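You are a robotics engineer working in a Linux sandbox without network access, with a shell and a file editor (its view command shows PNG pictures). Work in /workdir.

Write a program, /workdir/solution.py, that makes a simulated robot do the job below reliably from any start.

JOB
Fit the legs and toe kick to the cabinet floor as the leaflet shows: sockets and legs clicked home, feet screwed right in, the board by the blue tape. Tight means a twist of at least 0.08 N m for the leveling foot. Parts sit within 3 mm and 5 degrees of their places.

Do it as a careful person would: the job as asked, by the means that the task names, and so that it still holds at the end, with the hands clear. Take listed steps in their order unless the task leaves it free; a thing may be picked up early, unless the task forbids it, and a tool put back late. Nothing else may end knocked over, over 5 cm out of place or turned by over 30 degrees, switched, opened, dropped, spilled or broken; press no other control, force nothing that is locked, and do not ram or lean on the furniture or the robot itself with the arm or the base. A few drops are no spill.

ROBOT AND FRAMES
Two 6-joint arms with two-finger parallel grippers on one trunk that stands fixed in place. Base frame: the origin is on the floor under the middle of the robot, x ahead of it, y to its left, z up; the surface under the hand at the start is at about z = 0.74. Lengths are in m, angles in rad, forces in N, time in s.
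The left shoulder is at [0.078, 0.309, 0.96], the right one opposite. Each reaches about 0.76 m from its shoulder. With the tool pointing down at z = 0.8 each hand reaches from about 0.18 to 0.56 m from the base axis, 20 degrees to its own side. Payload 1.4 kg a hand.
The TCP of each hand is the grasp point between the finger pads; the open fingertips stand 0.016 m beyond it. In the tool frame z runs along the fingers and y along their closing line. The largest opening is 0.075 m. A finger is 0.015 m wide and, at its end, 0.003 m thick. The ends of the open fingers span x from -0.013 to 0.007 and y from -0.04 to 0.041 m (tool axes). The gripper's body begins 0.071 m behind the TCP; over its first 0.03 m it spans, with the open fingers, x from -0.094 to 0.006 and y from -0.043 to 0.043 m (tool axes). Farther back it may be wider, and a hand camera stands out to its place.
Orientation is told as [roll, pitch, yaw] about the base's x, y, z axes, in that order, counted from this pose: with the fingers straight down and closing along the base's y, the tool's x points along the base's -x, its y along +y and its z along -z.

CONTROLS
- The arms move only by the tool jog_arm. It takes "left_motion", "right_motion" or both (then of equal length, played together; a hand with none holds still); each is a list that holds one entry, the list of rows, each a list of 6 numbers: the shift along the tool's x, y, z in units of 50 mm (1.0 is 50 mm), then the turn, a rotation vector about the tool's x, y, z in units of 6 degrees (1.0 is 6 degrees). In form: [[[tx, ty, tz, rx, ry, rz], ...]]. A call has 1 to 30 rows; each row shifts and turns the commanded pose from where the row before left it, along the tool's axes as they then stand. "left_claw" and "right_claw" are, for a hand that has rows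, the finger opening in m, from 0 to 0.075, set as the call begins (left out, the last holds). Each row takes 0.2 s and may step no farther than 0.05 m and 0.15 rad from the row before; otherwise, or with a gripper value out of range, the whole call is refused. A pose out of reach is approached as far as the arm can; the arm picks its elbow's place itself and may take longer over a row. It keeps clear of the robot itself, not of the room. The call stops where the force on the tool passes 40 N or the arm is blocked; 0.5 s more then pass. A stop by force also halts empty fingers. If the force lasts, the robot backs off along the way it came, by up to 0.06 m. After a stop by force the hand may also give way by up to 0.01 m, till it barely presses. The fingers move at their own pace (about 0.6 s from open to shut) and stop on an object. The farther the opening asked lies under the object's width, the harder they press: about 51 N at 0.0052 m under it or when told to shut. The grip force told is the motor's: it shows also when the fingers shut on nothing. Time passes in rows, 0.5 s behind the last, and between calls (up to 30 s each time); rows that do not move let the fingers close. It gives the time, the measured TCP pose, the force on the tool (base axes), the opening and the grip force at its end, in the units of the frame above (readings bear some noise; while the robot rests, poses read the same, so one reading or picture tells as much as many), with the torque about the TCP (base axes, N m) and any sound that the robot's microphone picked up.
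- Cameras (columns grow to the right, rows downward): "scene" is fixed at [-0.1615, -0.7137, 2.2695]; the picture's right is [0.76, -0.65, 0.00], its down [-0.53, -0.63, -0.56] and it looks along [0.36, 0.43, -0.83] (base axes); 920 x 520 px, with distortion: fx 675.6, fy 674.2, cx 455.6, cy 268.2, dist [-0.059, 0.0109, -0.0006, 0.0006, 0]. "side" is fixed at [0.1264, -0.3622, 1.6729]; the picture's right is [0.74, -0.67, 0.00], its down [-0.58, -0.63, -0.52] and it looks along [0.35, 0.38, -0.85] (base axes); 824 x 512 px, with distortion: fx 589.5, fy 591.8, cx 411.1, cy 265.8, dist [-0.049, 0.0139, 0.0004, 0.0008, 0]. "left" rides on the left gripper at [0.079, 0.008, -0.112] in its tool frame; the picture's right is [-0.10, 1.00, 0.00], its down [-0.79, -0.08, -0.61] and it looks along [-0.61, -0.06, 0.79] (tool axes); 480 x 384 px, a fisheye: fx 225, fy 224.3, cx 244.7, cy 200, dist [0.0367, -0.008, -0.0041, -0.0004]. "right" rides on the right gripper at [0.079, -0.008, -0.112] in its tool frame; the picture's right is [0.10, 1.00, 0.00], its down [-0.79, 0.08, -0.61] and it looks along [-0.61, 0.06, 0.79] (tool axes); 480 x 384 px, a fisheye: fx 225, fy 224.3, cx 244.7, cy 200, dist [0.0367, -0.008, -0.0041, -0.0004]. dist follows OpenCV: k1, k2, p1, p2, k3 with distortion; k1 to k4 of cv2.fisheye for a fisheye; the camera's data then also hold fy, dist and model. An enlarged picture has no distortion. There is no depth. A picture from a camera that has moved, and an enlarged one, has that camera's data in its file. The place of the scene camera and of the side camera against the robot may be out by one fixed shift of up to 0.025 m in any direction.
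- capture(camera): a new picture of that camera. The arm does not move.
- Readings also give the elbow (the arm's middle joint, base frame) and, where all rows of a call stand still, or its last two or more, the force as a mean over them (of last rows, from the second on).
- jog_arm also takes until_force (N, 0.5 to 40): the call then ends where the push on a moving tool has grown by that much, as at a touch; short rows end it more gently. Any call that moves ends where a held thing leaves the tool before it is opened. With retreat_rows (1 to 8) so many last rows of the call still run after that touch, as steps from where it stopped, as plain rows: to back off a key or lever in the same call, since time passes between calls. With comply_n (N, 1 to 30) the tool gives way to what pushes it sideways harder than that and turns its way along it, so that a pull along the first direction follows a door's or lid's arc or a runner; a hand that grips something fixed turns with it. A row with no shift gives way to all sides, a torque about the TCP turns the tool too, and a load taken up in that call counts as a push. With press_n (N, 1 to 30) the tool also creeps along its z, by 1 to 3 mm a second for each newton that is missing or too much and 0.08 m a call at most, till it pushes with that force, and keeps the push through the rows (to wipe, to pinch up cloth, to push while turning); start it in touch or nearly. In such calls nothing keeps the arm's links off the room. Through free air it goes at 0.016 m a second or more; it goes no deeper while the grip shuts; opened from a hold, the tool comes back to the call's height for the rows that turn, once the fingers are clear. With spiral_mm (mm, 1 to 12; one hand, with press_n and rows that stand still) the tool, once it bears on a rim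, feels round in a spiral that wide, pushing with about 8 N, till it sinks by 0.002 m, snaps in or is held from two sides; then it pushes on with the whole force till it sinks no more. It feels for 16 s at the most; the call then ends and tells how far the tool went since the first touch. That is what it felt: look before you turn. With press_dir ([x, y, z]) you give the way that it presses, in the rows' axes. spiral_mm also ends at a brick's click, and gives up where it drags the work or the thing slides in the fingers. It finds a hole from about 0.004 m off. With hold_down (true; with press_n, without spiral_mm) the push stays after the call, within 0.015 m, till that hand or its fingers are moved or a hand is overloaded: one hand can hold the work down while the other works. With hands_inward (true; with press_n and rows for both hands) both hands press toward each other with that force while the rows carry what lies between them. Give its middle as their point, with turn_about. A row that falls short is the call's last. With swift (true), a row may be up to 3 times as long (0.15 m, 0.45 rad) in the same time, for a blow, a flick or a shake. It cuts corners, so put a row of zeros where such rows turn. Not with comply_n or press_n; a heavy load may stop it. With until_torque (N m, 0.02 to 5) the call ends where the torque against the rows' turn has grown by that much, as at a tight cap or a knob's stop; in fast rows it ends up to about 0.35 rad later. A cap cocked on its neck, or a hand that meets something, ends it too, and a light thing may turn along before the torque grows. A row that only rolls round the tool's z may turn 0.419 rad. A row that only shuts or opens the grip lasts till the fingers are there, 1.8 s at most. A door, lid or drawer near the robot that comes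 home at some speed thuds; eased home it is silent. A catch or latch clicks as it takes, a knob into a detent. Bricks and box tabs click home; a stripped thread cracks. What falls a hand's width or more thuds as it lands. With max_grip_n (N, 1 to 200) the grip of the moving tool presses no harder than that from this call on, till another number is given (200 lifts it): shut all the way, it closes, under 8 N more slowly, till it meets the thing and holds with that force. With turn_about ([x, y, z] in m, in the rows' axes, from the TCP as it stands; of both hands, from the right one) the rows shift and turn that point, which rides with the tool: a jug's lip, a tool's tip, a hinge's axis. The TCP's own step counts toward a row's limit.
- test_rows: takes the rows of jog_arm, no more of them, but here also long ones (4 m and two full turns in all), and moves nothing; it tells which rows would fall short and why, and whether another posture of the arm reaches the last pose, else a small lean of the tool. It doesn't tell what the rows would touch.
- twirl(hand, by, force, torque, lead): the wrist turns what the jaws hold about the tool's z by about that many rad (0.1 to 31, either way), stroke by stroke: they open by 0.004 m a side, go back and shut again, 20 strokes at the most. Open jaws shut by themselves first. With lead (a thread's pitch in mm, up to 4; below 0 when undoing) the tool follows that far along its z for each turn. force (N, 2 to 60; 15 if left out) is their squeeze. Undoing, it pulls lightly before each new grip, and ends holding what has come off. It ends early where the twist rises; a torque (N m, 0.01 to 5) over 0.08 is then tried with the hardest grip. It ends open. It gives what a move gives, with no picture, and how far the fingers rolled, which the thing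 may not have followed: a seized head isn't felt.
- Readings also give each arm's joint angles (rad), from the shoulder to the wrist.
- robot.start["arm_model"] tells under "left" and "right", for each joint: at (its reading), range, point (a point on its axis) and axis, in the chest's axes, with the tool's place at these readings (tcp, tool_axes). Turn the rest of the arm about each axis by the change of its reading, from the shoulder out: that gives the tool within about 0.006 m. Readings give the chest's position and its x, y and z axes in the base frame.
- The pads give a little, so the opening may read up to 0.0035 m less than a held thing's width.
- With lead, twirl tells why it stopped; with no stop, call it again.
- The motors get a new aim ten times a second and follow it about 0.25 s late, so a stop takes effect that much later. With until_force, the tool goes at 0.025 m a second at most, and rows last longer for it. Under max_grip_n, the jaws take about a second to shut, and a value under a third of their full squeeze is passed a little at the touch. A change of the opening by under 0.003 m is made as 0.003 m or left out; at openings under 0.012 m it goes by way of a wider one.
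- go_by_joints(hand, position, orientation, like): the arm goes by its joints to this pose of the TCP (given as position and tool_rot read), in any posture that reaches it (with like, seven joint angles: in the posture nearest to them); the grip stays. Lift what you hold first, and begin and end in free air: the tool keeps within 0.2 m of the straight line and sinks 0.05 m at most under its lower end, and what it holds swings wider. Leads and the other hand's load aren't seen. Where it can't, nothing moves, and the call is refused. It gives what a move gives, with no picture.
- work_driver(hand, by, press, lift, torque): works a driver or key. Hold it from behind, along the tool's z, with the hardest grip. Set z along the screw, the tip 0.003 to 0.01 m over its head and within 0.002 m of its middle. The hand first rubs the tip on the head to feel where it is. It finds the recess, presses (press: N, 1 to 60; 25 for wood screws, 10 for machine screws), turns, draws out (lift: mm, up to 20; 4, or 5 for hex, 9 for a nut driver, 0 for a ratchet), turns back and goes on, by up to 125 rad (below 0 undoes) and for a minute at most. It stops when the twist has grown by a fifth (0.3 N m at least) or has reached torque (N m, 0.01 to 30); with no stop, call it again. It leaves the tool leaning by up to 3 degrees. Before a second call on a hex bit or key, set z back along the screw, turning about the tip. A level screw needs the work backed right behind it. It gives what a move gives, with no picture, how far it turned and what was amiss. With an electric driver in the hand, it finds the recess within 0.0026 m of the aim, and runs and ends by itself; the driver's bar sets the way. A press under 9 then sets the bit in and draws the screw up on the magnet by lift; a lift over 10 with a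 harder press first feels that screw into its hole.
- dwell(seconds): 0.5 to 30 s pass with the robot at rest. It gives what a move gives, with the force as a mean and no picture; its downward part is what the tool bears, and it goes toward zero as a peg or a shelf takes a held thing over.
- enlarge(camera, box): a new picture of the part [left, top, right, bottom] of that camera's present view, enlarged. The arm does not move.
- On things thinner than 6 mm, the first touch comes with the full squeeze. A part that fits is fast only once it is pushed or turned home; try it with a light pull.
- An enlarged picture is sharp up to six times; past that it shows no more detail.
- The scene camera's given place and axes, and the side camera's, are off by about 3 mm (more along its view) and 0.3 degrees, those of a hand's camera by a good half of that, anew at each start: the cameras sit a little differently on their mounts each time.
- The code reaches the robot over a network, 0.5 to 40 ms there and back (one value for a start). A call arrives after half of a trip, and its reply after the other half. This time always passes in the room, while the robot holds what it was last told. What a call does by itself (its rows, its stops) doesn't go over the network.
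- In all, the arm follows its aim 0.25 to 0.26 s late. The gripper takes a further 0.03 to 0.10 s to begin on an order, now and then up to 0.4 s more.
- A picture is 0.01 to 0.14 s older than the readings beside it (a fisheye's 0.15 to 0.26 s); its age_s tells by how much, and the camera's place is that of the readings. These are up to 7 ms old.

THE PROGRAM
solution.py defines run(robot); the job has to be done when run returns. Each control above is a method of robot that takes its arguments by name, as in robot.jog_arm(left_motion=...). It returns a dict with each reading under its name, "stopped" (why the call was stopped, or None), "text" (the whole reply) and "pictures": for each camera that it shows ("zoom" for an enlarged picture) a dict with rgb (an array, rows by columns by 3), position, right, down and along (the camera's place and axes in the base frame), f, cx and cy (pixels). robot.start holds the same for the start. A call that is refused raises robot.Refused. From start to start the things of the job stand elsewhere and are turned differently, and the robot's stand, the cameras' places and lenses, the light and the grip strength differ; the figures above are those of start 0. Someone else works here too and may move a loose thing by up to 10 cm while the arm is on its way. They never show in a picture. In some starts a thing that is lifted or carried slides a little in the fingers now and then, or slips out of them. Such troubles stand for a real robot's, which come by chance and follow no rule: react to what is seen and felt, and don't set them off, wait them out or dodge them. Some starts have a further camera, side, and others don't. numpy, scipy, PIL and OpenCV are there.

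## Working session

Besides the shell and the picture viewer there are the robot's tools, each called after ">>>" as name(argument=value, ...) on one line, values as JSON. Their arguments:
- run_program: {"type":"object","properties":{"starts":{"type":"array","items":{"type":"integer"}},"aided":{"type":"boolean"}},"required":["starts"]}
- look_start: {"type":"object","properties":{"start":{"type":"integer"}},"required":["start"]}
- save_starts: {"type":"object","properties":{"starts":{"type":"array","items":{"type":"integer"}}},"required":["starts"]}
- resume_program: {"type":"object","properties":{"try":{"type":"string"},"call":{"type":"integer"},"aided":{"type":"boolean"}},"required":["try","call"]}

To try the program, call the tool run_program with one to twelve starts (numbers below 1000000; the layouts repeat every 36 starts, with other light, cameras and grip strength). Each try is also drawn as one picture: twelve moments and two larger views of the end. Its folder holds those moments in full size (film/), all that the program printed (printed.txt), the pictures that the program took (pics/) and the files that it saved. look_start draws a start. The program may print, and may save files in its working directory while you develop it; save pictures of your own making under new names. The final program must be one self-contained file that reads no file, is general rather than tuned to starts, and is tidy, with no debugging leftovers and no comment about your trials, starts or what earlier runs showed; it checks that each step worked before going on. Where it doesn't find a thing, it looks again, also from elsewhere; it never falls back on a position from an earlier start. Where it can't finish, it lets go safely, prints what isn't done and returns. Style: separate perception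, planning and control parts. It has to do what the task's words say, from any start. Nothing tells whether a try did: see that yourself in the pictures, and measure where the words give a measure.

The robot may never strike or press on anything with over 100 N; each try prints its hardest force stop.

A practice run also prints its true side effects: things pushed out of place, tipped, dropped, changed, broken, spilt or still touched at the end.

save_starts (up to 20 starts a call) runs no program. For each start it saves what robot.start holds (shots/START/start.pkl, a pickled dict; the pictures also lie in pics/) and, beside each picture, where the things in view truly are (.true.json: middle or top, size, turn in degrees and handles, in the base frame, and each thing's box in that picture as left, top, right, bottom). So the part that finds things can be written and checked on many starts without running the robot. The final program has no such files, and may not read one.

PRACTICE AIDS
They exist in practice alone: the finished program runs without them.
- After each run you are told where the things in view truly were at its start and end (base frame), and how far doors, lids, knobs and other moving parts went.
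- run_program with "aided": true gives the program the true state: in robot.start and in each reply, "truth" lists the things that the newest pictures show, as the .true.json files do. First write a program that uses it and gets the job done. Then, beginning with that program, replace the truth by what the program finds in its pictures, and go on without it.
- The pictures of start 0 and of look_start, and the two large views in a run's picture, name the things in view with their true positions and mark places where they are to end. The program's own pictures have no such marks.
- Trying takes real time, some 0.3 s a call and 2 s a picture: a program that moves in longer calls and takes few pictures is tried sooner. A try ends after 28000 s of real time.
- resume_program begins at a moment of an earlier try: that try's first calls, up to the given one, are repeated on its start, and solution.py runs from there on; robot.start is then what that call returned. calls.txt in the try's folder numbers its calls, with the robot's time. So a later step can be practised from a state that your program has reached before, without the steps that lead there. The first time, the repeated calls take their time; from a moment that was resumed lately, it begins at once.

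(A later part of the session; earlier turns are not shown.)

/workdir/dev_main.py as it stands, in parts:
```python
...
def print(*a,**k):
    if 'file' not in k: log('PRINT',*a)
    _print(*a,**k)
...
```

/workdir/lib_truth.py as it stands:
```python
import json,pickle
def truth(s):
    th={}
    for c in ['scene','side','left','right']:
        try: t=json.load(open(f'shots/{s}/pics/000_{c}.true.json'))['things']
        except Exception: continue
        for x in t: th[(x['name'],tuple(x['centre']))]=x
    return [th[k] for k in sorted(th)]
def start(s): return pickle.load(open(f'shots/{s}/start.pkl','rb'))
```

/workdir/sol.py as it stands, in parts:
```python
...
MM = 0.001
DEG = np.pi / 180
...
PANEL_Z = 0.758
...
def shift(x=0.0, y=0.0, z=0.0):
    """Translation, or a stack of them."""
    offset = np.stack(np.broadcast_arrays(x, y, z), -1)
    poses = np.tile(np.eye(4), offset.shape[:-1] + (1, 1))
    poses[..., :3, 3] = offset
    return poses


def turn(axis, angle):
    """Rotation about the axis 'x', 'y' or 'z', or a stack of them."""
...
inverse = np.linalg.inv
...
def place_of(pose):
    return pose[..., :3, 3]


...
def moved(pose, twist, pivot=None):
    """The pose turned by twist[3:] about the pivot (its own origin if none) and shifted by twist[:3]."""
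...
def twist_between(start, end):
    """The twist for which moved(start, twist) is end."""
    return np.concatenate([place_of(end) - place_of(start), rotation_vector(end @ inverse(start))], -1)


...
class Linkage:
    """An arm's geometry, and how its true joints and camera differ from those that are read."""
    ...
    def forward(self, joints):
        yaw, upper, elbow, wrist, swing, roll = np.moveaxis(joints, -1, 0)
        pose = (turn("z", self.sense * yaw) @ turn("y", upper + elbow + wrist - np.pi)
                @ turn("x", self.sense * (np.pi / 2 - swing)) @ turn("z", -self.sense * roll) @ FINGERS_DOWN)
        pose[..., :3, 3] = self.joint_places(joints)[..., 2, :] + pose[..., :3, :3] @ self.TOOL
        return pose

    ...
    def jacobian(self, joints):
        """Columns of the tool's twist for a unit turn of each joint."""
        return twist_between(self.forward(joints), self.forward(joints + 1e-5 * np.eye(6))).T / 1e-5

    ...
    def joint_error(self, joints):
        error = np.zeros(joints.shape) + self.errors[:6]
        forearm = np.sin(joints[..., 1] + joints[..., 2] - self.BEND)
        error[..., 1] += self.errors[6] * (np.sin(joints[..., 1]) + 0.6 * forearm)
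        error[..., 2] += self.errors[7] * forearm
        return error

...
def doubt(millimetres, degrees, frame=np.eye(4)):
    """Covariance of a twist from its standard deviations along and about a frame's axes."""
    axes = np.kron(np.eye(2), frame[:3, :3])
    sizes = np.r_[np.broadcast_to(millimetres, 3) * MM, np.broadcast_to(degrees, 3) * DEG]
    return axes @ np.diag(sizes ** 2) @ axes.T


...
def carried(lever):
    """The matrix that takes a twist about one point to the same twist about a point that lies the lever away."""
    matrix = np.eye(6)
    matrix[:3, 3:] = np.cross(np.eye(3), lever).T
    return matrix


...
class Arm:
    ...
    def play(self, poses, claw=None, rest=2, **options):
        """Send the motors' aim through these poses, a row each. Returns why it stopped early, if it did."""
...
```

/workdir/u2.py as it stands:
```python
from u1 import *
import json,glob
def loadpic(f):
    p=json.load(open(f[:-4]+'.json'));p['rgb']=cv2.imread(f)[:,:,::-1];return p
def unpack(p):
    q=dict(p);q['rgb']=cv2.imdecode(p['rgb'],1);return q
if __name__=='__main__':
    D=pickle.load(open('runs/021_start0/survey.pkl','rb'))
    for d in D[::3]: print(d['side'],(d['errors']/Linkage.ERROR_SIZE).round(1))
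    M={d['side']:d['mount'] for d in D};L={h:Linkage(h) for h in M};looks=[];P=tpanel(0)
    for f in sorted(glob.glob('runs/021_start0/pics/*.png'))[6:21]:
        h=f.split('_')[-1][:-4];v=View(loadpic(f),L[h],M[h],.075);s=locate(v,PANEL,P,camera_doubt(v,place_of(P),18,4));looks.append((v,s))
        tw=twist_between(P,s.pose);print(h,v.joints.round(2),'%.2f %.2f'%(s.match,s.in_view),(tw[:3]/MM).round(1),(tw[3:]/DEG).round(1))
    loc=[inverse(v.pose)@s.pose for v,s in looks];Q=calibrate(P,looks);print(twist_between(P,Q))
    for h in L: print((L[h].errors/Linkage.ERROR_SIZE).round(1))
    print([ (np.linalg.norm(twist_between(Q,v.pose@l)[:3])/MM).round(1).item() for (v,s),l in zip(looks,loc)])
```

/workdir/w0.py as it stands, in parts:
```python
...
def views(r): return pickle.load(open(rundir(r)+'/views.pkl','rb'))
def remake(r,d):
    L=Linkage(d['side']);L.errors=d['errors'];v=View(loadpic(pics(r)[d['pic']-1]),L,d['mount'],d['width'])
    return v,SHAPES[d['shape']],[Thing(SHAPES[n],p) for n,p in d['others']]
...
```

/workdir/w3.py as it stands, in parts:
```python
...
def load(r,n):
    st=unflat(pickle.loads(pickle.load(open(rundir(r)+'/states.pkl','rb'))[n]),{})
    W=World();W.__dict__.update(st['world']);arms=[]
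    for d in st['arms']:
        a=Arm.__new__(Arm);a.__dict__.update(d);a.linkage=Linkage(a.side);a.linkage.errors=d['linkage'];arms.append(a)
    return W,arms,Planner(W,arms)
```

```bash
cd /workdir && cat > x17.py <<'E'
from u1 import *
import sys
np.set_printoptions(precision=1,suppress=True,linewidth=200)
D=pickle.load(open('cal.pkl','rb'))
SZ=np.r_[np.array([1.5,1.5,1.5,3.5,3.5,3.5,.6,.6])*DEG,[30*MM]*3,[1.7*MM]*3,[.17*DEG]*3]
def true_pose(L,q,mode):
    if mode=='exact': return L.true_pose(q)
    qq=q+L.joint_error(q);J=L.jacobian(qq);return L.forward(qq+np.linalg.solve(J,np.r_[L.errors[8:11],0,0,0]))
def fit(d,mode,SZ,freeP):
    Ls={h:Linkage(h) for h in('left','right')}
    Wt=[]
    for x in d['rows']:
        L=Ls[x['side']];lever=carried(place_of(x['believed'])-place_of(L.true_pose(x['joints'])));play=lever@L.jacobian(x['joints'])*.05*DEG
        Wt.append(inverse(np.linalg.cholesky(x['cov']+play@play.T+doubt(.5,.05))))
    def f(v):
        for L,e in zip(Ls.values(),v[3:].reshape(2,-1)): L.errors=e*SZ
        P=shift(v[0]*freeP[0],v[1]*freeP[0],0)@d['P']@turn('z',v[2]*freeP[1])
        return np.concatenate([v]+[w@twist_between(P,true_pose(Ls[x['side']],x['joints'],mode)@moved(x['mount'],Ls[x['side']].errors[11:])@x['local']) for x,w in zip(d['rows'],Wt)])
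    r=least_squares(f,np.zeros(37),loss='soft_l1',f_scale=2,max_nfev=15);f(r.x);return r,Ls
if __name__=='__main__':
  for s,d in D.items():
    if len(d['rows'])<10: continue
    r0,_=fit(d,'exact',Linkage.ERROR_SIZE,(.1,.1));r1,Ls=fit(d,'exact',SZ,(.5*MM,.3*DEG));r2,_=fit(d,'lin',SZ,(.5*MM,.3*DEG))
    print(s,'cost old %.0f new %.0f lin %.0f'%(r0.cost,r1.cost,r2.cost),end=' | ')
    for L in Ls.values(): print(L.errors[:8]/DEG,L.errors[8:11]/MM,end=' ')
    print(flush=True);d['fit']={h:L.errors for h,L in Ls.items()}
  pickle.dump(D,open('cal2.pkl','wb'))
E
OMP_NUM_THREADS=1 timeout 570 python x17.py
```

```text
3 cost old 31 new 29 lin 29 | [ 0.1 -0.3 -0.1  3.3 -0.2 -0.2  0.  -0.2] [11.7  0.7 -7.6] [ 0.1  0.   0.   2.4  0.6  1.1 -0.  -0.1] [ 8.6  1.2 -3.2] 
4 cost old 45 new 44 lin 45 | [-0.2 -0.3 -0.2 -1.  -0.   0.6 -0.  -0.2] [-7.  -0.3 -4.2] [ 0.1 -0.3  0.2 -3.4  1.3 -0.3  0.4 -0.2] [-15.    1.8   0.2] 
25 cost old 41 new 34 lin 34 | [-0.4 -0.8 -0.3  5.9  1.   2.   0.3  0.2] [22.4 -5.6 -9.2] [ 0.4 -0.2 -0.2  3.5  2.  -0.6  0.3 -0.2] [11.4  3.8 -4.9] 
38 cost old 51 new 50 lin 50 | [-0.5  0.1 -0.3 -0.4 -2.1  2.4  0.1 -0.2] [-3.   5.9 -3.3] [-0.7 -0.1  0.4 -1.3 -1.  -2.8  0.2 -0.1] [-4.8  2.1 -1.6] 
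42 cost old 63 new 61 lin 57 | [-0.  -0.6 -0.1  3.4 -0.3  1.2  0.3  0.1] [14.4  1.4 -5.9] [-0.4  0.5 -0.1  2.   0.8 -0.3  0.2 -0.1] [ 5.7  1.6 -4.1] 
44 cost old 38 new 35 lin 35 | [ 0.5 -0.7  0.3 -2.6 -0.4 -0.5  0.1 -0. ] [-9.6  6.  -2.2] [-0.3 -0.1 -0.2  2.5  0.9 -0.7  0.1 -0.2] [ 3.7  4.1 -3.7] 
46 cost old 46 new 45 lin 45 | [-0.4 -0.4  0.1  1.1 -1.1 -0.6  0.4 -0.2] [ 3.4  0.5 -4.5] [ 0.5 -0.2  0.4  0.4  1.6  2.2  0.   0. ] [ 3.1  0.7 -0.6] 
47 cost old 300 new 301 lin 311 | [ 0.  -0.3  0.  -3.8  0.8  0.2  0.1 -0.2] [-16.5  -2.4  -2.5] [-2.  -1.1  1.  -4.3 -0.6  2.8 -0.2  0.6] [-30.9  10.3  -7.8] 
51 cost old 45 new 43 lin 44 | [ 0.2 -1.5  1.1 -1.4  0.3  4.9  0.4  0.1] [-2.   3.7 -2.3] [ 0.8  0.1  0.3 -2.2  3.8 -2.2  0.2 -0.1] [-10.3   7.4   2.9] 
57 cost old 51 new 45 lin 40 | [-0.2  0.2  0.1 -6.   0.2 -1.3  0.2 -0.7] [-28.6  -2.1   1.9] [-0.6  0.2 -1.2  1.9 -1.4  2.4  0.1 -0.3] [ 0.5 -3.8 -6.8] 
63 cost old 35 new 34 lin 34 | [-0.8 -0.2  0.1  1.1 -1.1  0.4  0.2 -0.3] [ 1.8 -1.2 -4.6] [ 0.4 -0.9  0.7 -0.1  1.   1.7  0.4  0. ] [ 4.7 -2.  -1.6] 
64 cost old 31 new 28 lin 28 | [-0.3 -0.4  0.2 -1.3  0.1 -2.6  0.1 -0.2] [-8.2 -4.6 -3.1] [ 0.7  0.6 -0.6  3.3  0.7 -5.6 -0.1 -0.2] [13.  -0.9 -2.4] 
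0 cost old 42 new 34 lin 35 | [ 1.  -0.7 -0.  -0.6  2.1 -0.1  0.3 -0.2] [-1.2  0.4 -5.4] [-0.3 -0.2  0.6 -2.2  1.9 -5.3  0.1 -0.1] [-11.3   9.5   1.4] 
21 cost old 74 new 64 lin 76 | [-0.  -0.1  0.8 -7.7  0.3 -1.1 -0.2  0.8] [-29.   -2.3  11.5] [-0.2  0.2  0.1  0.5 -1.4  2.8  0.1 -0. ] [ 2.4 -7.  -0.4] 
23 cost old 197 new 194 lin 191 | [-0.  -1.6  1.3 -1.8  0.3 -0.8  0.5 -0. ] [-3.3 -1.9 -1. ] [ 1.5  2.  -1.1  4.2  3.   0.3  0.4 -1.5] [14.1 -6.6  3.5] 
27 cost old 43 new 42 lin 42 | [-0.7 -0.4  0.1  1.1 -1.2  0.6  0.3 -0.2] [ 1.6 -0.6 -4.5] [ 0.4 -0.8  1.1 -0.2  1.1  1.7  0.2 -0.3] [ 3.1 -1.9  0.8] 
5 cost old 48 new 43 lin 43 | [-0.  -0.5  0.1  3.1  1.1 -1.9  0.2 -0.2] [13.  -3.5 -6.6] [ 0.5 -0.1  0.3 -1.9  1.6 -1.4  0.1 -0.2] [-5.8  0.3  1.6] 
```

```bash
cd /workdir && cat > x18.py <<'E'
from w0 import *
import x17
np.set_printoptions(precision=1,suppress=True,linewidth=200)
D=pickle.load(open('cal2.pkl','rb'));d=D[21];r='031_start21'
rows=[dict(x,P=0) for x in d['rows'] if x['side']=='left']
for v in views(r):
    if 212<v['n']<400 and v['shape']=='cabinet floor' and v['side']=='left' and v['n'] not in(266,315):
        w,_,_=remake(r,v);rows.append(dict(n=v['n'],side='left',joints=w.joints,mount=w.mount,local=inverse(w.pose)@v['pose'],cov=doubt(1,.2),believed=v['pose'],P=1))
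Ps=[d['P'],shift(.447,.076,PANEL_Z)@turn('z',-94.8*DEG)]
def tp(L,q,lam):
    if lam is None: return L.true_pose(q)
    qq=q+L.joint_error(q);J=L.jacobian(q);return L.forward(qq+J.T@np.linalg.solve(J@J.T+lam**2*np.eye(6),np.r_[L.errors[8:11],0,0,0]))
for lam in(None,0,.005,.01,.015,.02,.03):
    L=Linkage('left')
    def res(v):
        L.errors=v[6:]*x17.SZ
        P=[shift(v[0]*.5*MM,v[1]*.5*MM,0)@Ps[0]@turn('z',v[2]*.3*DEG),shift(v[3]*.5*MM,v[4]*.5*MM,0)@Ps[1]@turn('z',v[5]*.3*DEG)]
        return np.array([twist_between(P[x['P']]@inverse(x['local']),tp(L,x['joints'],lam)@moved(x['mount'],L.errors[11:])) for x in rows])
    W=np.array([1 if x['joints'][2]>.46 else .2 for x in rows])[:,None]/np.r_[[2*MM]*3,[.3*DEG]*3]
    f=least_squares(lambda v:np.r_[v,(res(v)*W).ravel()],np.r_[np.zeros(6),d['fit']['left']/x17.SZ],loss='soft_l1',max_nfev=15);R=res(f.x)
    print(lam,'cost %.0f'%f.cost,L.errors[:8]/DEG,L.errors[8:11]/MM)
    print('    ',' '.join('%.2f:%.0f/%.0f'%(x['joints'][2],e[0]/MM,e[2]/MM) for x,e in zip(rows,R) if x['joints'][2]<1.0))
E
OMP_NUM_THREADS=1 timeout 570 python x18.py
```

```text
None cost 83 [-0.2  1.1 -1.  -6.3  0.3 -1.4 -0.1  0. ] [-33.3  -2.    6.6]
     1.00:-1/-1 0.56:-2/-7 0.74:-1/-2 0.68:3/-0 0.61:6/1 0.48:8/-5 0.43:15/-6 0.35:21/7 0.36:27/-0 0.44:44/14 0.43:32/8 0.37:35/5 0.35:20/2 0.37:37/7 0.73:1/-1 0.69:3/-0 0.64:5/0 0.55:11/1 0.87:3/3 0.94:0/-0 0.98:-1/-0 0.99:-1/-0
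0 cost 88 [ 2.6 -0.1  1.3 -8.   0.2 -1.2  0.1  0.3] [-15.7  16.1  13.5]
     1.00:-0/-0 0.56:1/-8 0.74:-1/-1 0.68:2/0 0.61:4/1 0.48:-3/-6 0.43:-7/-8 0.35:-52/-6 0.36:-32/-11 0.44:27/11 0.43:13/5 0.37:-12/-3 0.35:-39/-10 0.37:-11/-2 0.73:2/0 0.69:3/1 0.64:4/1 0.55:6/1 0.87:3/4 0.94:1/1 0.98:0/1 0.99:0/1
0.005 cost 77 [ 1.7 -0.1  1.4 -8.   0.3 -1.2  0.1  0.3] [-19.2   9.5  12.7]
     1.00:-0/-1 0.56:0/-8 0.74:-1/-1 0.68:1/0 0.61:3/1 0.48:-6/-6 0.43:-10/-9 0.35:-43/-5 0.36:-29/-10 0.44:24/10 0.43:10/4 0.37:-12/-3 0.35:-35/-9 0.37:-11/-2 0.73:1/0 0.69:2/1 0.64:2/0 0.55:4/1 0.87:4/4 0.94:1/1 0.98:0/1 0.99:1/1
0.01 cost 57 [ 0.3  0.1  1.2 -7.9  0.4 -1.2  0.1  0.2] [-25.3  -0.1  10.2]
     1.00:-0/-1 0.56:-1/-9 0.74:-2/-2 0.68:0/0 0.61:1/1 0.48:-8/-7 0.43:-10/-9 0.35:-14/1 0.36:-7/-6 0.44:23/10 0.43:9/4 0.37:2/-0 0.35:-13/-4 0.37:4/1 0.73:-0/-0 0.69:0/0 0.64:1/0 0.55:1/1 0.87:4/4 0.94:1/1 0.98:1/2 0.99:1/1
0.015 cost 60 [ 0.1  0.5  0.5 -7.3  0.4 -1.3 -0.   0.1] [-28.7  -1.6   8.6]
     1.00:-1/-1 0.56:-2/-9 0.74:-3/-2 0.68:-1/-0 0.61:1/0 0.48:-4/-6 0.43:1/-7 0.35:16/6 0.36:19/-1 0.44:32/12 0.43:19/6 0.37:25/4 0.35:13/1 0.37:27/5 0.73:-1/-0 0.69:-0/0 0.64:0/-0 0.55:3/1 0.87:4/4 0.94:1/1 0.98:0/1 0.99:0/1
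0.02 cost 74 [-0.1  0.9 -0.2 -7.   0.4 -1.3 -0.1  0. ] [-31.7  -2.1   8.5]
     1.00:-2/-1 0.56:-2/-8 0.74:-3/-2 0.68:-0/-0 0.61:2/0 0.48:3/-5 0.43:12/-5 0.35:31/9 0.36:35/2 0.44:41/14 0.43:30/8 0.37:40/7 0.35:29/4 0.37:42/8 0.73:-1/-1 0.69:-0/-0 0.64:1/-0 0.55:6/1 0.87:3/4 0.94:0/1 0.98:-0/1 0.99:-0/1
0.03 cost 108 [-0.2  1.4 -0.9 -6.7  0.4 -1.5 -0.1  0.1] [-34.2  -1.6   8.6]
     1.00:-2/-1 0.56:2/-5 0.74:-1/-2 0.68:3/-0 0.61:8/1 0.48:15/-3 0.43:28/-3 0.35:43/11 0.36:48/4 0.44:56/17 0.43:45/11 0.37:54/9 0.35:41/6 0.37:56/10 0.73:1/-0 0.69:3/0 0.64:6/0 0.55:15/2 0.87:3/3 0.94:0/-0 0.98:-1/0 0.99:-1/0
```

```bash
cd /workdir; wc src/*.py; cat src/a_base.py
```

```text
   441   2934  21391 src/a_base.py
   407   2804  23244 src/b_see.py
   435   3336  25826 src/c_plan.py
   222   1332  11857 src/d_act.py
   369   2422  21919 src/e_job.py
   387   2303  20075 src/f_fit.py
   146    554   6088 src/g_job.py
  2407  15685 130400 total
"""Fit four sockets, two clips, four legs, four feet and the toe kick board to a cabinet floor.

The file has five parts: geometry and models, perception, planning, control, and the job itself.
Lengths are in metres and angles in radians; a pose is a 4 x 4 matrix in the base frame.
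"""
import itertools
from contextlib import contextmanager, suppress
from dataclasses import dataclass

import cv2
import numpy as np
from scipy.ndimage import gaussian_filter1d
from scipy.optimize import least_squares
from scipy.spatial.transform import Rotation

# ======================================================================================
# Geometry and models
# ======================================================================================

MM = 0.001
DEG = np.pi / 180
UP = np.array([0.0, 0.0, 1.0])
TABLE_Z = 0.74
PANEL_Z = 0.758


class Setback(Exception):
    """A step did not work out; it may be tried again."""


def unit(vectors):
    return vectors / (np.linalg.norm(vectors, axis=-1, keepdims=True) + 1e-12)


def wrap(angle):
    return (angle + np.pi) % (2 * np.pi) - np.pi


def shift(x=0.0, y=0.0, z=0.0):
    """Translation, or a stack of them."""
    offset = np.stack(np.broadcast_arrays(x, y, z), -1)
    poses = np.tile(np.eye(4), offset.shape[:-1] + (1, 1))
    poses[..., :3, 3] = offset
    return poses


def turn(axis, angle):
    """Rotation about the axis 'x', 'y' or 'z', or a stack of them."""
    i, j = {"x": (1, 2), "y": (2, 0), "z": (0, 1)}[axis]
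    poses = np.tile(np.eye(4), np.shape(angle) + (1, 1))
    poses[..., i, i] = poses[..., j, j] = np.cos(angle)
    poses[..., j, i] = np.sin(angle)
    poses[..., i, j] = -np.sin(angle)
    return poses


FINGERS_DOWN = turn("y", np.pi)
inverse = np.linalg.inv


def apply(pose, points):
    return points @ np.swapaxes(pose[..., :3, :3], -1, -2) + (pose[:3, 3] if pose.ndim == 2 else pose[..., None, :3, 3])


def place_of(pose):
    return pose[..., :3, 3]


def yaw_of(pose):
    return np.arctan2(pose[1, 0], pose[0, 0])


def rotation_vector(matrix):
    return Rotation.from_matrix(matrix[..., :3, :3]).as_rotvec()


def moved(pose, twist, pivot=None):
    """The pose turned by twist[3:] about the pivot (its own origin if none) and shifted by twist[:3]."""
    pivot = place_of(pose) if pivot is None else pivot
    motion = np.eye(4)
    motion[:3, :3] = Rotation.from_rotvec(twist[3:]).as_matrix()
    motion[:3, 3] = pivot + twist[:3] - motion[:3, :3] @ pivot
    return motion @ pose


def twist_between(start, end):
    """The twist for which moved(start, twist) is end."""
    return np.concatenate([place_of(end) - place_of(start), rotation_vector(end @ inverse(start))], -1)


def between(start, end, length, angle):
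    """Evenly spaced poses after the start and up to the end, no farther apart than the length and the angle."""
    twist = twist_between(start, end)
    count = 1 + int(max(np.linalg.norm(twist[:3]) / length, np.linalg.norm(twist[3:]) / angle))
    return [moved(start, twist * (k + 1) / count) for k in range(count)]


def turn_between(start, end):
    """The shortest rotation vector that takes one direction to another."""
    axis = np.cross(start, end)
    return unit(axis) * np.arctan2(np.linalg.norm(axis), start @ end)


def lean_of(pose, other=np.eye(4)):
    """The angle between the z axes of two poses."""
    return np.arccos(np.clip(pose[:3, 2] @ other[:3, 2], -1, 1))


def level(pose, height):
    """The upright pose with the same place and heading, at the given height."""
    return shift(pose[0, 3], pose[1, 3], height) @ turn("z", yaw_of(pose))


class Solid:
    """A box, or the upright cylinder that fits into it; given in millimetres."""

    def __init__(self, x, y, z, round_=False):
        low, high = np.array([x, y, z], float).T * MM
        self.middle, self.half, self.round = (low + high) / 2, (high - low) / 2, round_

    def distance(self, points):
        """Signed distance of points from the surface."""
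        over = np.abs(points - self.middle)
        if self.round:
            over = [np.hypot(over[..., 0], over[..., 1]) - self.half[0], over[..., 2] - self.half[2]]
        else:
            over = [over[..., i] - self.half[i] for i in range(3)]
        return np.sqrt(sum(np.maximum(o, 0) ** 2 for o in over)) + np.minimum(np.maximum.reduce(over), 0)

    def entry(self, eye, rays, shrink):
        """Multiple of each ray at which it enters the solid; infinite where it misses."""
        eye, half = eye - self.middle, self.half - shrink
        rays = np.where(np.abs(rays) < 1e-9, 1e-9, rays)
        near, far = (-np.sign(rays) * half - eye) / rays, (np.sign(rays) * half - eye) / rays
        if self.round:
            square, along = (rays[:, :2] ** 2).sum(1), rays[:, :2] @ eye[:2]
            root = along ** 2 - square * (eye[:2] @ eye[:2] - half[0] ** 2)
            reach = np.sign(root) * np.sqrt(np.abs(root))
            near[:, 0], far[:, 0] = (-along - reach) / square, (-along + reach) / square
        near, far = near.max(1), far.min(1)
        return np.where((near < far) & (far > 0), near, np.inf)

    def corners(self):
        if self.round:
            ring = circle(self.half[0] / MM, 0, 24)[:, :3]
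            return np.vstack([ring - self.half * UP, ring + self.half * UP]) + self.middle
        return self.middle + self.half * np.array(list(itertools.product((-1, 1), repeat=3)))

    def edges(self, spacing):
        """Points along the sharp edges, each with its tangent."""
        if self.round:
            radius = self.half[0] / MM
            return np.vstack([circle(radius, (self.middle[2] + side * self.half[2]) / MM, int(6.3 * radius / spacing))
                              for side in (-1, 1)])
        return np.vstack([line(a / MM, b / MM, spacing) for a, b in itertools.combinations(self.corners(), 2)
                          if np.count_nonzero(a - b) == 1 and np.linalg.norm(a - b) > 8 * MM])


def cylinder(radius, bottom, top):
    return Solid((-radius, radius), (-radius, radius), (bottom, top), round_=True)


def circle(radius, height, count, middle=(0, 0)):
    """Rows of point and tangent, anticlockwise round a level circle given in millimetres."""
    angle = (np.arange(count) + 0.5) * 2 * np.pi / count
    cos, sin = np.cos(angle), np.sin(angle)
    points = np.c_[middle[0] + radius * cos, middle[1] + radius * sin, np.full(count, height)]
    return np.c_[points * MM, -sin, cos, np.zeros(count)]


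def line(start, end, spacing):
    """Rows of point and tangent along a straight edge given in millimetres."""
    start, span = np.array(start, float), np.subtract(end, start)
    count = max(2, int(np.linalg.norm(span) / spacing))
    points = start + (np.arange(count)[:, None] + 0.5) / count * span
    return np.c_[points * MM, np.tile(unit(span), (count, 1))]


def rectangle(x, y, spacing):
    corners = [(x[0], y[0], 0), (x[1], y[0], 0), (x[1], y[1], 0), (x[0], y[1], 0)]
    return np.vstack([line(corners[i - 1], corners[i], spacing) for i in range(4)])


def reverse(edges):
    return edges * [1, 1, 1, -1, -1, -1]


class Shape:
    """A kind of thing: its solids, the edges that a camera sees on it and how it may come to rest.

    Each tint weighs the logarithms of red, green and blue so that the thing stands out from some
    background. A flat shape is seen by its marks alone, which have the thing on their left.
    """

    def __init__(self, name, solids, tints=(0, 0, 0), marks=(), spacing=3.0, flat=False, tilts=(0,)):
        self.name, self.solids, self.flat = name, solids, flat
        self.tints, self.tilts, self.spacing = np.array(tints, np.float32, ndmin=2), np.array(tilts) * DEG, spacing
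        self.edges = np.vstack(list(marks) + ([] if flat else [solid.edges(spacing) for solid in solids]))
        self.corners = np.vstack([solid.corners() for solid in solids])
        self.middle = (self.corners.min(0) + self.corners.max(0)) / 2
        self.radius = np.linalg.norm(self.corners - self.middle, axis=1).max()
        self.round = all(solid.round for solid in solids)
        if solids[0].round:
            self.middle = self.middle * UP

    def distance(self, points):
        return np.minimum.reduce([solid.distance(points) for solid in self.solids])

    def entry(self, eye, rays, shrink=0.0):
        return np.minimum.reduce([solid.entry(eye, rays, shrink) for solid in self.solids])

    def contrast(self, change):
        """How well a change of the colours' logarithms suits a step from the background onto this shape."""
        return (change @ self.tints.T).max(-1)

    def resting(self, spot, support, tilt=0.0, yaw=0.0):
        """The pose in which it rests on a level support, with its middle over the spot."""
        pose = turn("z", yaw) @ turn("y", tilt)
        return shift(*(spot[:2] - apply(pose, self.middle)[:2]), support - apply(pose, self.corners)[:, 2].min()) @ pose


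# Holes in the panel's frame: x along its length, y toward the blue tape, z up from its top face.
HOLES = {"left tape-side": (-155, 78), "right tape-side": (155, 78), "left plain": (-155, -78), "right plain": (155, -78)}
CLIP_HOLES = [name for name, (_, y) in HOLES.items() if y > 0]
DARK = [(-0.4, -0.4, -0.4), (-1.2, -0.3, 0.7)]

PANEL = Shape("cabinet floor", [Solid((-205, 205), (-135, 135), (-18, 0))], (0.6, 0, 1.4), flat=True, marks=[
    rectangle((-205, 205), (-135, 135), 5), reverse(rectangle((-100, 100), (75, 97), 5)),
    *[reverse(circle(7.2, 0, 14, hole)) for hole in HOLES.values()]])
SOCKET = Shape("socket", [cylinder(21, 18, 42.8), cylinder(27, 13.8, 18), cylinder(7, 0.7, 13.8)], DARK,
               [circle(16.4, 42.4, 30)], tilts=(0, 32, 103, 180))
LEG = Shape("leg", [cylinder(16, 0.8, 79.2)], DARK, [circle(11.3, 79.2, 24)], tilts=(0, 90))  # its upper end is the open one
LEG_FLIPPED = shift(0, 0, 80 * MM) @ turn("x", np.pi)
FOOT = Shape("foot", [cylinder(25.3, 25, 37.8), cylinder(10.9, 0.8, 25)], [(-3, 0, 3), (-3, -1.5, 3)],
             [circle(15.7, 38, 30)], tilts=(0, 60, 180))
CLIP = Shape("clip", [cylinder(25.5, 0, 18)] + [Solid((-12, 12), y, (0, top)) for y, top in [
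    ((27.2, 48.5), 4), ((27.2, 31.2), 24), ((44.5, 48.5), 24), ((27.2, 28), 30.2), ((47.7, 48.5), 30.2)]],
    (4, -4, 0), [circle(21.5, 18, 40)], tilts=(0, 180))
CLIP_RING, CLIP_CHANNEL = Shape("ring", CLIP.solids[:1], CLIP.tints), Shape("channel", CLIP.solids[1:], CLIP.tints)
BOARD = Shape("board", [Solid((-205, 205), (-6, 6), (0, 88))], (1, -2.6, 0), spacing=6)
LEAFLET = Shape("leaflet", [Solid((-215, 215), (-25, 305), (-110, 6))], (0.6, 0, 1.4), [rectangle((-210, 210), (0, 297), 6)], 6, flat=True)
LEAFLET_LEAN = shift(0, 0, 18 * MM) @ turn("x", 61 * DEG)
RACK = Shape("rack", [Solid((-19, 19), (-175, 175), (0, 15))], spacing=99)
ROBOT_BEAM = Shape("robot", [Solid((-100, 155), (-420, 420), (770, 865)), Solid((-100, 40), (-60, 60), (770, 1600))], spacing=999)

# Height of each part's origin over the panel when it is home, and how deep it goes into what takes it.
HOME_HEIGHT = {SOCKET: -13 * MM, CLIP: 5 * MM, LEG: 5 * MM, FOOT: 61 * MM, BOARD: 9 * MM}
DEPTH = {SOCKET: 13 * MM, CLIP: 25 * MM, LEG: 25 * MM, FOOT: 24 * MM, BOARD: 27 * MM}
PLACES = {SOCKET: list(HOLES), CLIP: CLIP_HOLES, LEG: list(HOLES), FOOT: list(HOLES), BOARD: [None]}  # in the leaflet's order
CLICKING = (SOCKET, LEG)
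RECEIVER = {CLIP: SOCKET, LEG: SOCKET, FOOT: LEG}
TIPS = {BOARD: np.array([(-0.155, 0, 0), (0.155, 0, 0)])}  # the points that go in first, where that is not the origin
RACK_SPAN = 536 * MM  # between the two strips in which sockets and feet are laid out
CHANNEL = 37.8 * MM  # from the middle of a clip's ring to the middle of its channel
CLIP_LEAD = 3 * DEG  # a clip is set this far anticlockwise of its home, since tightening the foot takes it along
THREAD_LENGTH, THREAD_PITCH = 9 * MM, 3 * MM
FOOT_WIDTH, FOOT_GRIP = 50.5 * MM, 31.5 * MM  # of the rim by which a foot is turned, and its height on the foot


@dataclass(eq=False)
class Thing:
    shape: Shape
    pose: np.ndarray
    ends_known: bool = True  # false for a leg that may lie the other way round

    @property
    def middle(self):
        return apply(self.pose, self.shape.middle)


class World:
    """What the robot believes to be where."""

    def __init__(self):
        self.panel = None
        self.loose = []
        self.fitted = {}  # (shape, hole) -> Thing; the board has no hole
        self.last_seen = None  # where a part that has gone astray was last seen
        self.turned = dict.fromkeys(HOLES, 0.0)  # how far each foot has been turned
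        self.tight = set()  # the holes whose feet are tight
        self.screwed = set()  # those at which, besides, any clip stands right
        self.fixtures = [Thing(ROBOT_BEAM, np.eye(4))]
        self.ground = TABLE_Z + 0.09  # the hands stay over this height until the table has been looked over

    def things(self, without=()):
        every = self.fixtures + self.loose + list(self.fitted.values()) + ([self.panel] if self.panel else [])
        return [thing for thing in every if thing not in without]

    @contextmanager
    def hands_over(self, height):
        """Keep the hands that far over the table, on which things may stand unknown."""
        ground, self.ground = self.ground, max(self.ground, TABLE_Z + height)
        try:
            yield
        finally:
            self.ground = ground

    def lose(self, thing):
        """Strike a thing off, to be looked for again."""
        self.loose = [other for other in self.loose if other is not thing]
        self.last_seen = thing.middle

    def unfit(self, shape, hole):
        """Note that a part is not home, though it should still be at its place."""
        self.loose.append(self.fitted.pop((shape, hole)))

    def at_hand(self, shape):
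        return [thing for thing in self.loose if thing.shape is shape]

    def missing(self, shape):
        """How many parts of a shape are not accounted for."""
        return len(PLACES[shape]) - sum(thing.shape is shape for thing in self.things())

    def home(self, shape, hole):
        """The pose in which a part is to end."""
        x, y = np.array(HOLES[hole]) * MM if hole else (0.0, HOLES[CLIP_HOLES[0]][1] * MM + CHANNEL)
        return self.panel.pose @ shift(x, y, HOME_HEIGHT[shape])

    def move_panel(self, pose):
        for thing in self.fitted.values():
            thing.pose = pose @ inverse(self.panel.pose) @ thing.pose
        self.panel.pose = pose

    def support(self, spot):
        """Height of the surface under a spot."""
        local = apply(inverse(level(self.panel.pose, PANEL_Z)), np.r_[spot[:2], PANEL_Z])
        return PANEL_Z if PANEL.distance(local) < 1e-6 else TABLE_Z


# The hand in its tool frame, in millimetres: a finger's outline as x, z and thickness, and the body.
FINGER = np.array([(-6, 16, 3), (7, 16, 3), (7, -10, 8), (-28, -10, 8), (-50, -35, 19), (7, -50, 26), (-70, -47, 26),
                   (-95, -55, 26), (-95, -72, 26), (7, -72, 26)]) * MM
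HAND_BODY = Solid((-95, 9), (-50, 50), (-125, -66))
FINGER_BALLS = np.array([(-4.5, 14.5, 1.5), (5.5, 14.5, 1.5), (4.5, 5, 2.5), (-12, 5, 2.5), (3.5, -7, 3.5), (-21, -7, 3.5),
                         (1, -20, 6), (-14, -20, 6), (-29, -20, 6), (-3, -36, 10), (-21, -36, 10), (-38, -36, 10),
                         (-5, -55, 12), (-27, -55, 12), (-50, -55, 12), (-70, -58, 11), (-87, -62, 8)]) * MM
BODY_BALLS = np.array([(x, y, -78, 14) for x in (-6, -31, -56, -81) for y in (-31, 0, 31)] + [
    (-44, 0, -110, 34), (-44, 0, -140, 34), (-44, 0, -170, 42), (-84, 0, -101, 16), (10, 0, -126, 12), (35, 0, -126, 12),
    (60, 0, -126, 12), (88, 4, -123, 16), (88, -4, -123, 16)]) * MM
HAND = Shape("hand", [HAND_BODY, Solid((-40, 9), (-18, 18), (-66, 16)), Solid((-85, 105), (-30, 30), (-170, -100))], spacing=99)
LINK = Shape("link", [Solid((-42, 42), (-42, 42), (-42, 42))], spacing=99)
WIDEST = 0.075
FINGERTIP = np.array([0, 0, 16]) * MM


def hand_balls(opening):
    """Rows of x, y, z and radius that fill out the hand."""
    x, z, radius = FINGER_BALLS.T
    return np.vstack([np.c_[x, side * (opening / 2 + radius), z, radius] for side in (-1, 1)] + [BODY_BALLS])


class Linkage:
    """An arm's geometry, and how its true joints and camera differ from those that are read."""

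    SHOULDER_Z, SHOULDER_OUT, UPPER, LOWER, BEND, WRIST = 0.96, 0.02, 0.264, 0.25224, 0.24017, 0.0741
    TOOL = np.array([0.0439, 0.0, 0.1663])
    LOW = np.array([-2.583, -1.536, BEND + 0.12, -1.536, 0.035, -2.059])
    HIGH = np.array([3.019, 2.059, 3.054, 1.536, 3.107, 2.059])
    # Radians by which each joint gives under a newton metre: in its motor, and in its link, where no reading shows it.
    MOTOR_GIVE = 1 / np.array([400, 350, 350, 13, 13, 13])
    LINK_GIVE = np.array([1, 1, 1, 0, 0, 0]) / 1000
    # Expected size of the errors: joint zeros, sag of two joints, the base's place, the camera's mount.
    ERROR_SIZE = np.r_[np.array([1, 1, 1, 3.5, 3.5, 3.5, 0.6, 0.6]) * DEG, [3 * MM] * 3, [1.7 * MM] * 3, [0.17 * DEG] * 3]

    def __init__(self, side):
        self.sense = {"left": -1, "right": 1}[side]
        self.base = np.array([0.06, -0.3 * self.sense, self.SHOULDER_Z])
        self.errors = np.zeros(len(self.ERROR_SIZE))

    def joint_places(self, joints):
        """Elbow, wrist, and the joint that carries the hand."""
        yaw, upper, elbow, wrist = np.moveaxis(joints, -1, 0)[:4]
        slope = np.stack([upper, upper + elbow - self.BEND, upper + elbow + wrist], -1)
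        lengths = np.array([self.UPPER, self.LOWER, self.WRIST])
        out, up = self.SHOULDER_OUT + np.cumsum(lengths * np.sin(slope), -1), np.cumsum(lengths * np.cos(slope), -1)
        yaw = self.sense * yaw[..., None]
        return self.base + np.stack([out * np.cos(yaw), out * np.sin(yaw), up], -1)

    def forward(self, joints):
        yaw, upper, elbow, wrist, swing, roll = np.moveaxis(joints, -1, 0)
        pose = (turn("z", self.sense * yaw) @ turn("y", upper + elbow + wrist - np.pi)
                @ turn("x", self.sense * (np.pi / 2 - swing)) @ turn("z", -self.sense * roll) @ FINGERS_DOWN)
        pose[..., :3, 3] = self.joint_places(joints)[..., 2, :] + pose[..., :3, :3] @ self.TOOL
        return pose

    def backward(self, pose):
        """Joint angles for a tool pose; past its reach the elbow's angle goes below its range."""
        centre = place_of(pose) - pose[..., :3, :3] @ self.TOOL - self.base
        yaw = np.arctan2(centre[..., 1], centre[..., 0])
        local = turn("z", -yaw) @ pose @ FINGERS_DOWN
        slope = np.arctan2(local[..., 0, 2], local[..., 2, 2]) + np.pi
        out = np.hypot(centre[..., 0], centre[..., 1]) - self.SHOULDER_OUT - self.WRIST * np.sin(slope)
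        up = centre[..., 2] - self.WRIST * np.cos(slope)
        cosine = (out ** 2 + up ** 2 - self.UPPER ** 2 - self.LOWER ** 2) / (2 * self.UPPER * self.LOWER)
        bend = np.arccos(np.clip(cosine, -1, 1)) - np.maximum(cosine - 1, 0)
        upper = np.arctan2(out, up) - np.arctan2(self.LOWER * np.sin(bend), self.UPPER + self.LOWER * np.cos(bend))
        swing = np.pi / 2 + self.sense * np.arcsin(np.clip(local[..., 1, 2], -1, 1))
        roll = -self.sense * np.arctan2(local[..., 1, 0], local[..., 1, 1])
        return np.stack([self.sense * yaw, upper, bend + self.BEND, slope - upper - bend - self.BEND, swing, roll], -1)

    def jacobian(self, joints):
        """Columns of the tool's twist for a unit turn of each joint."""
        return twist_between(self.forward(joints), self.forward(joints + 1e-5 * np.eye(6))).T / 1e-5

    def within_reach(self, pose):
        """The pose, or else the nearest one that the joints' ranges allow."""
        joints = self.backward(pose)
        if self.slack(joints) > 0:
            return pose
        fit = least_squares(lambda angles: twist_between(self.forward(angles), pose) * [1, 1, 1, 0.2, 0.2, 0.2],
                            np.clip(joints, self.LOW + 0.01, self.HIGH - 0.01), bounds=(self.LOW, self.HIGH), max_nfev=20)
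        return self.forward(fit.x)

    def torques(self, joints, push, point):
        """The joints' torques with which the hand pushes so at a point of its tool frame."""
        poses = self.true_pose(joints[..., None, :] + 1e-5 * np.eye(7, 6))
        places = place_of(poses) + np.einsum("...jab,...b->...ja", poses[..., :3, :3], point)
        return (places[..., :6, :] - places[..., 6:, :]) @ push / 1e-5

    def joint_error(self, joints):
        error = np.zeros(joints.shape) + self.errors[:6]
        forearm = np.sin(joints[..., 1] + joints[..., 2] - self.BEND)
        error[..., 1] += self.errors[6] * (np.sin(joints[..., 1]) + 0.6 * forearm)
        error[..., 2] += self.errors[7] * forearm
        return error

    def true_pose(self, joints):
        """Where the tool is when the joints read so."""
        return shift(*self.errors[8:11]) @ self.forward(joints + self.joint_error(joints))

    def read_joints(self, pose):
        """What the joints read when the tool is truly there."""
        joints = self.backward(shift(*-self.errors[8:11]) @ pose)
        return joints - self.joint_error(joints)

    def camera_pose(self, joints, mount):
        return self.true_pose(joints) @ moved(mount, self.errors[11:])

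    def slack(self, joints):
        """How far the nearest joint is from the end of its range."""
        return np.minimum(joints - self.LOW, self.HIGH - joints).min(-1)
```

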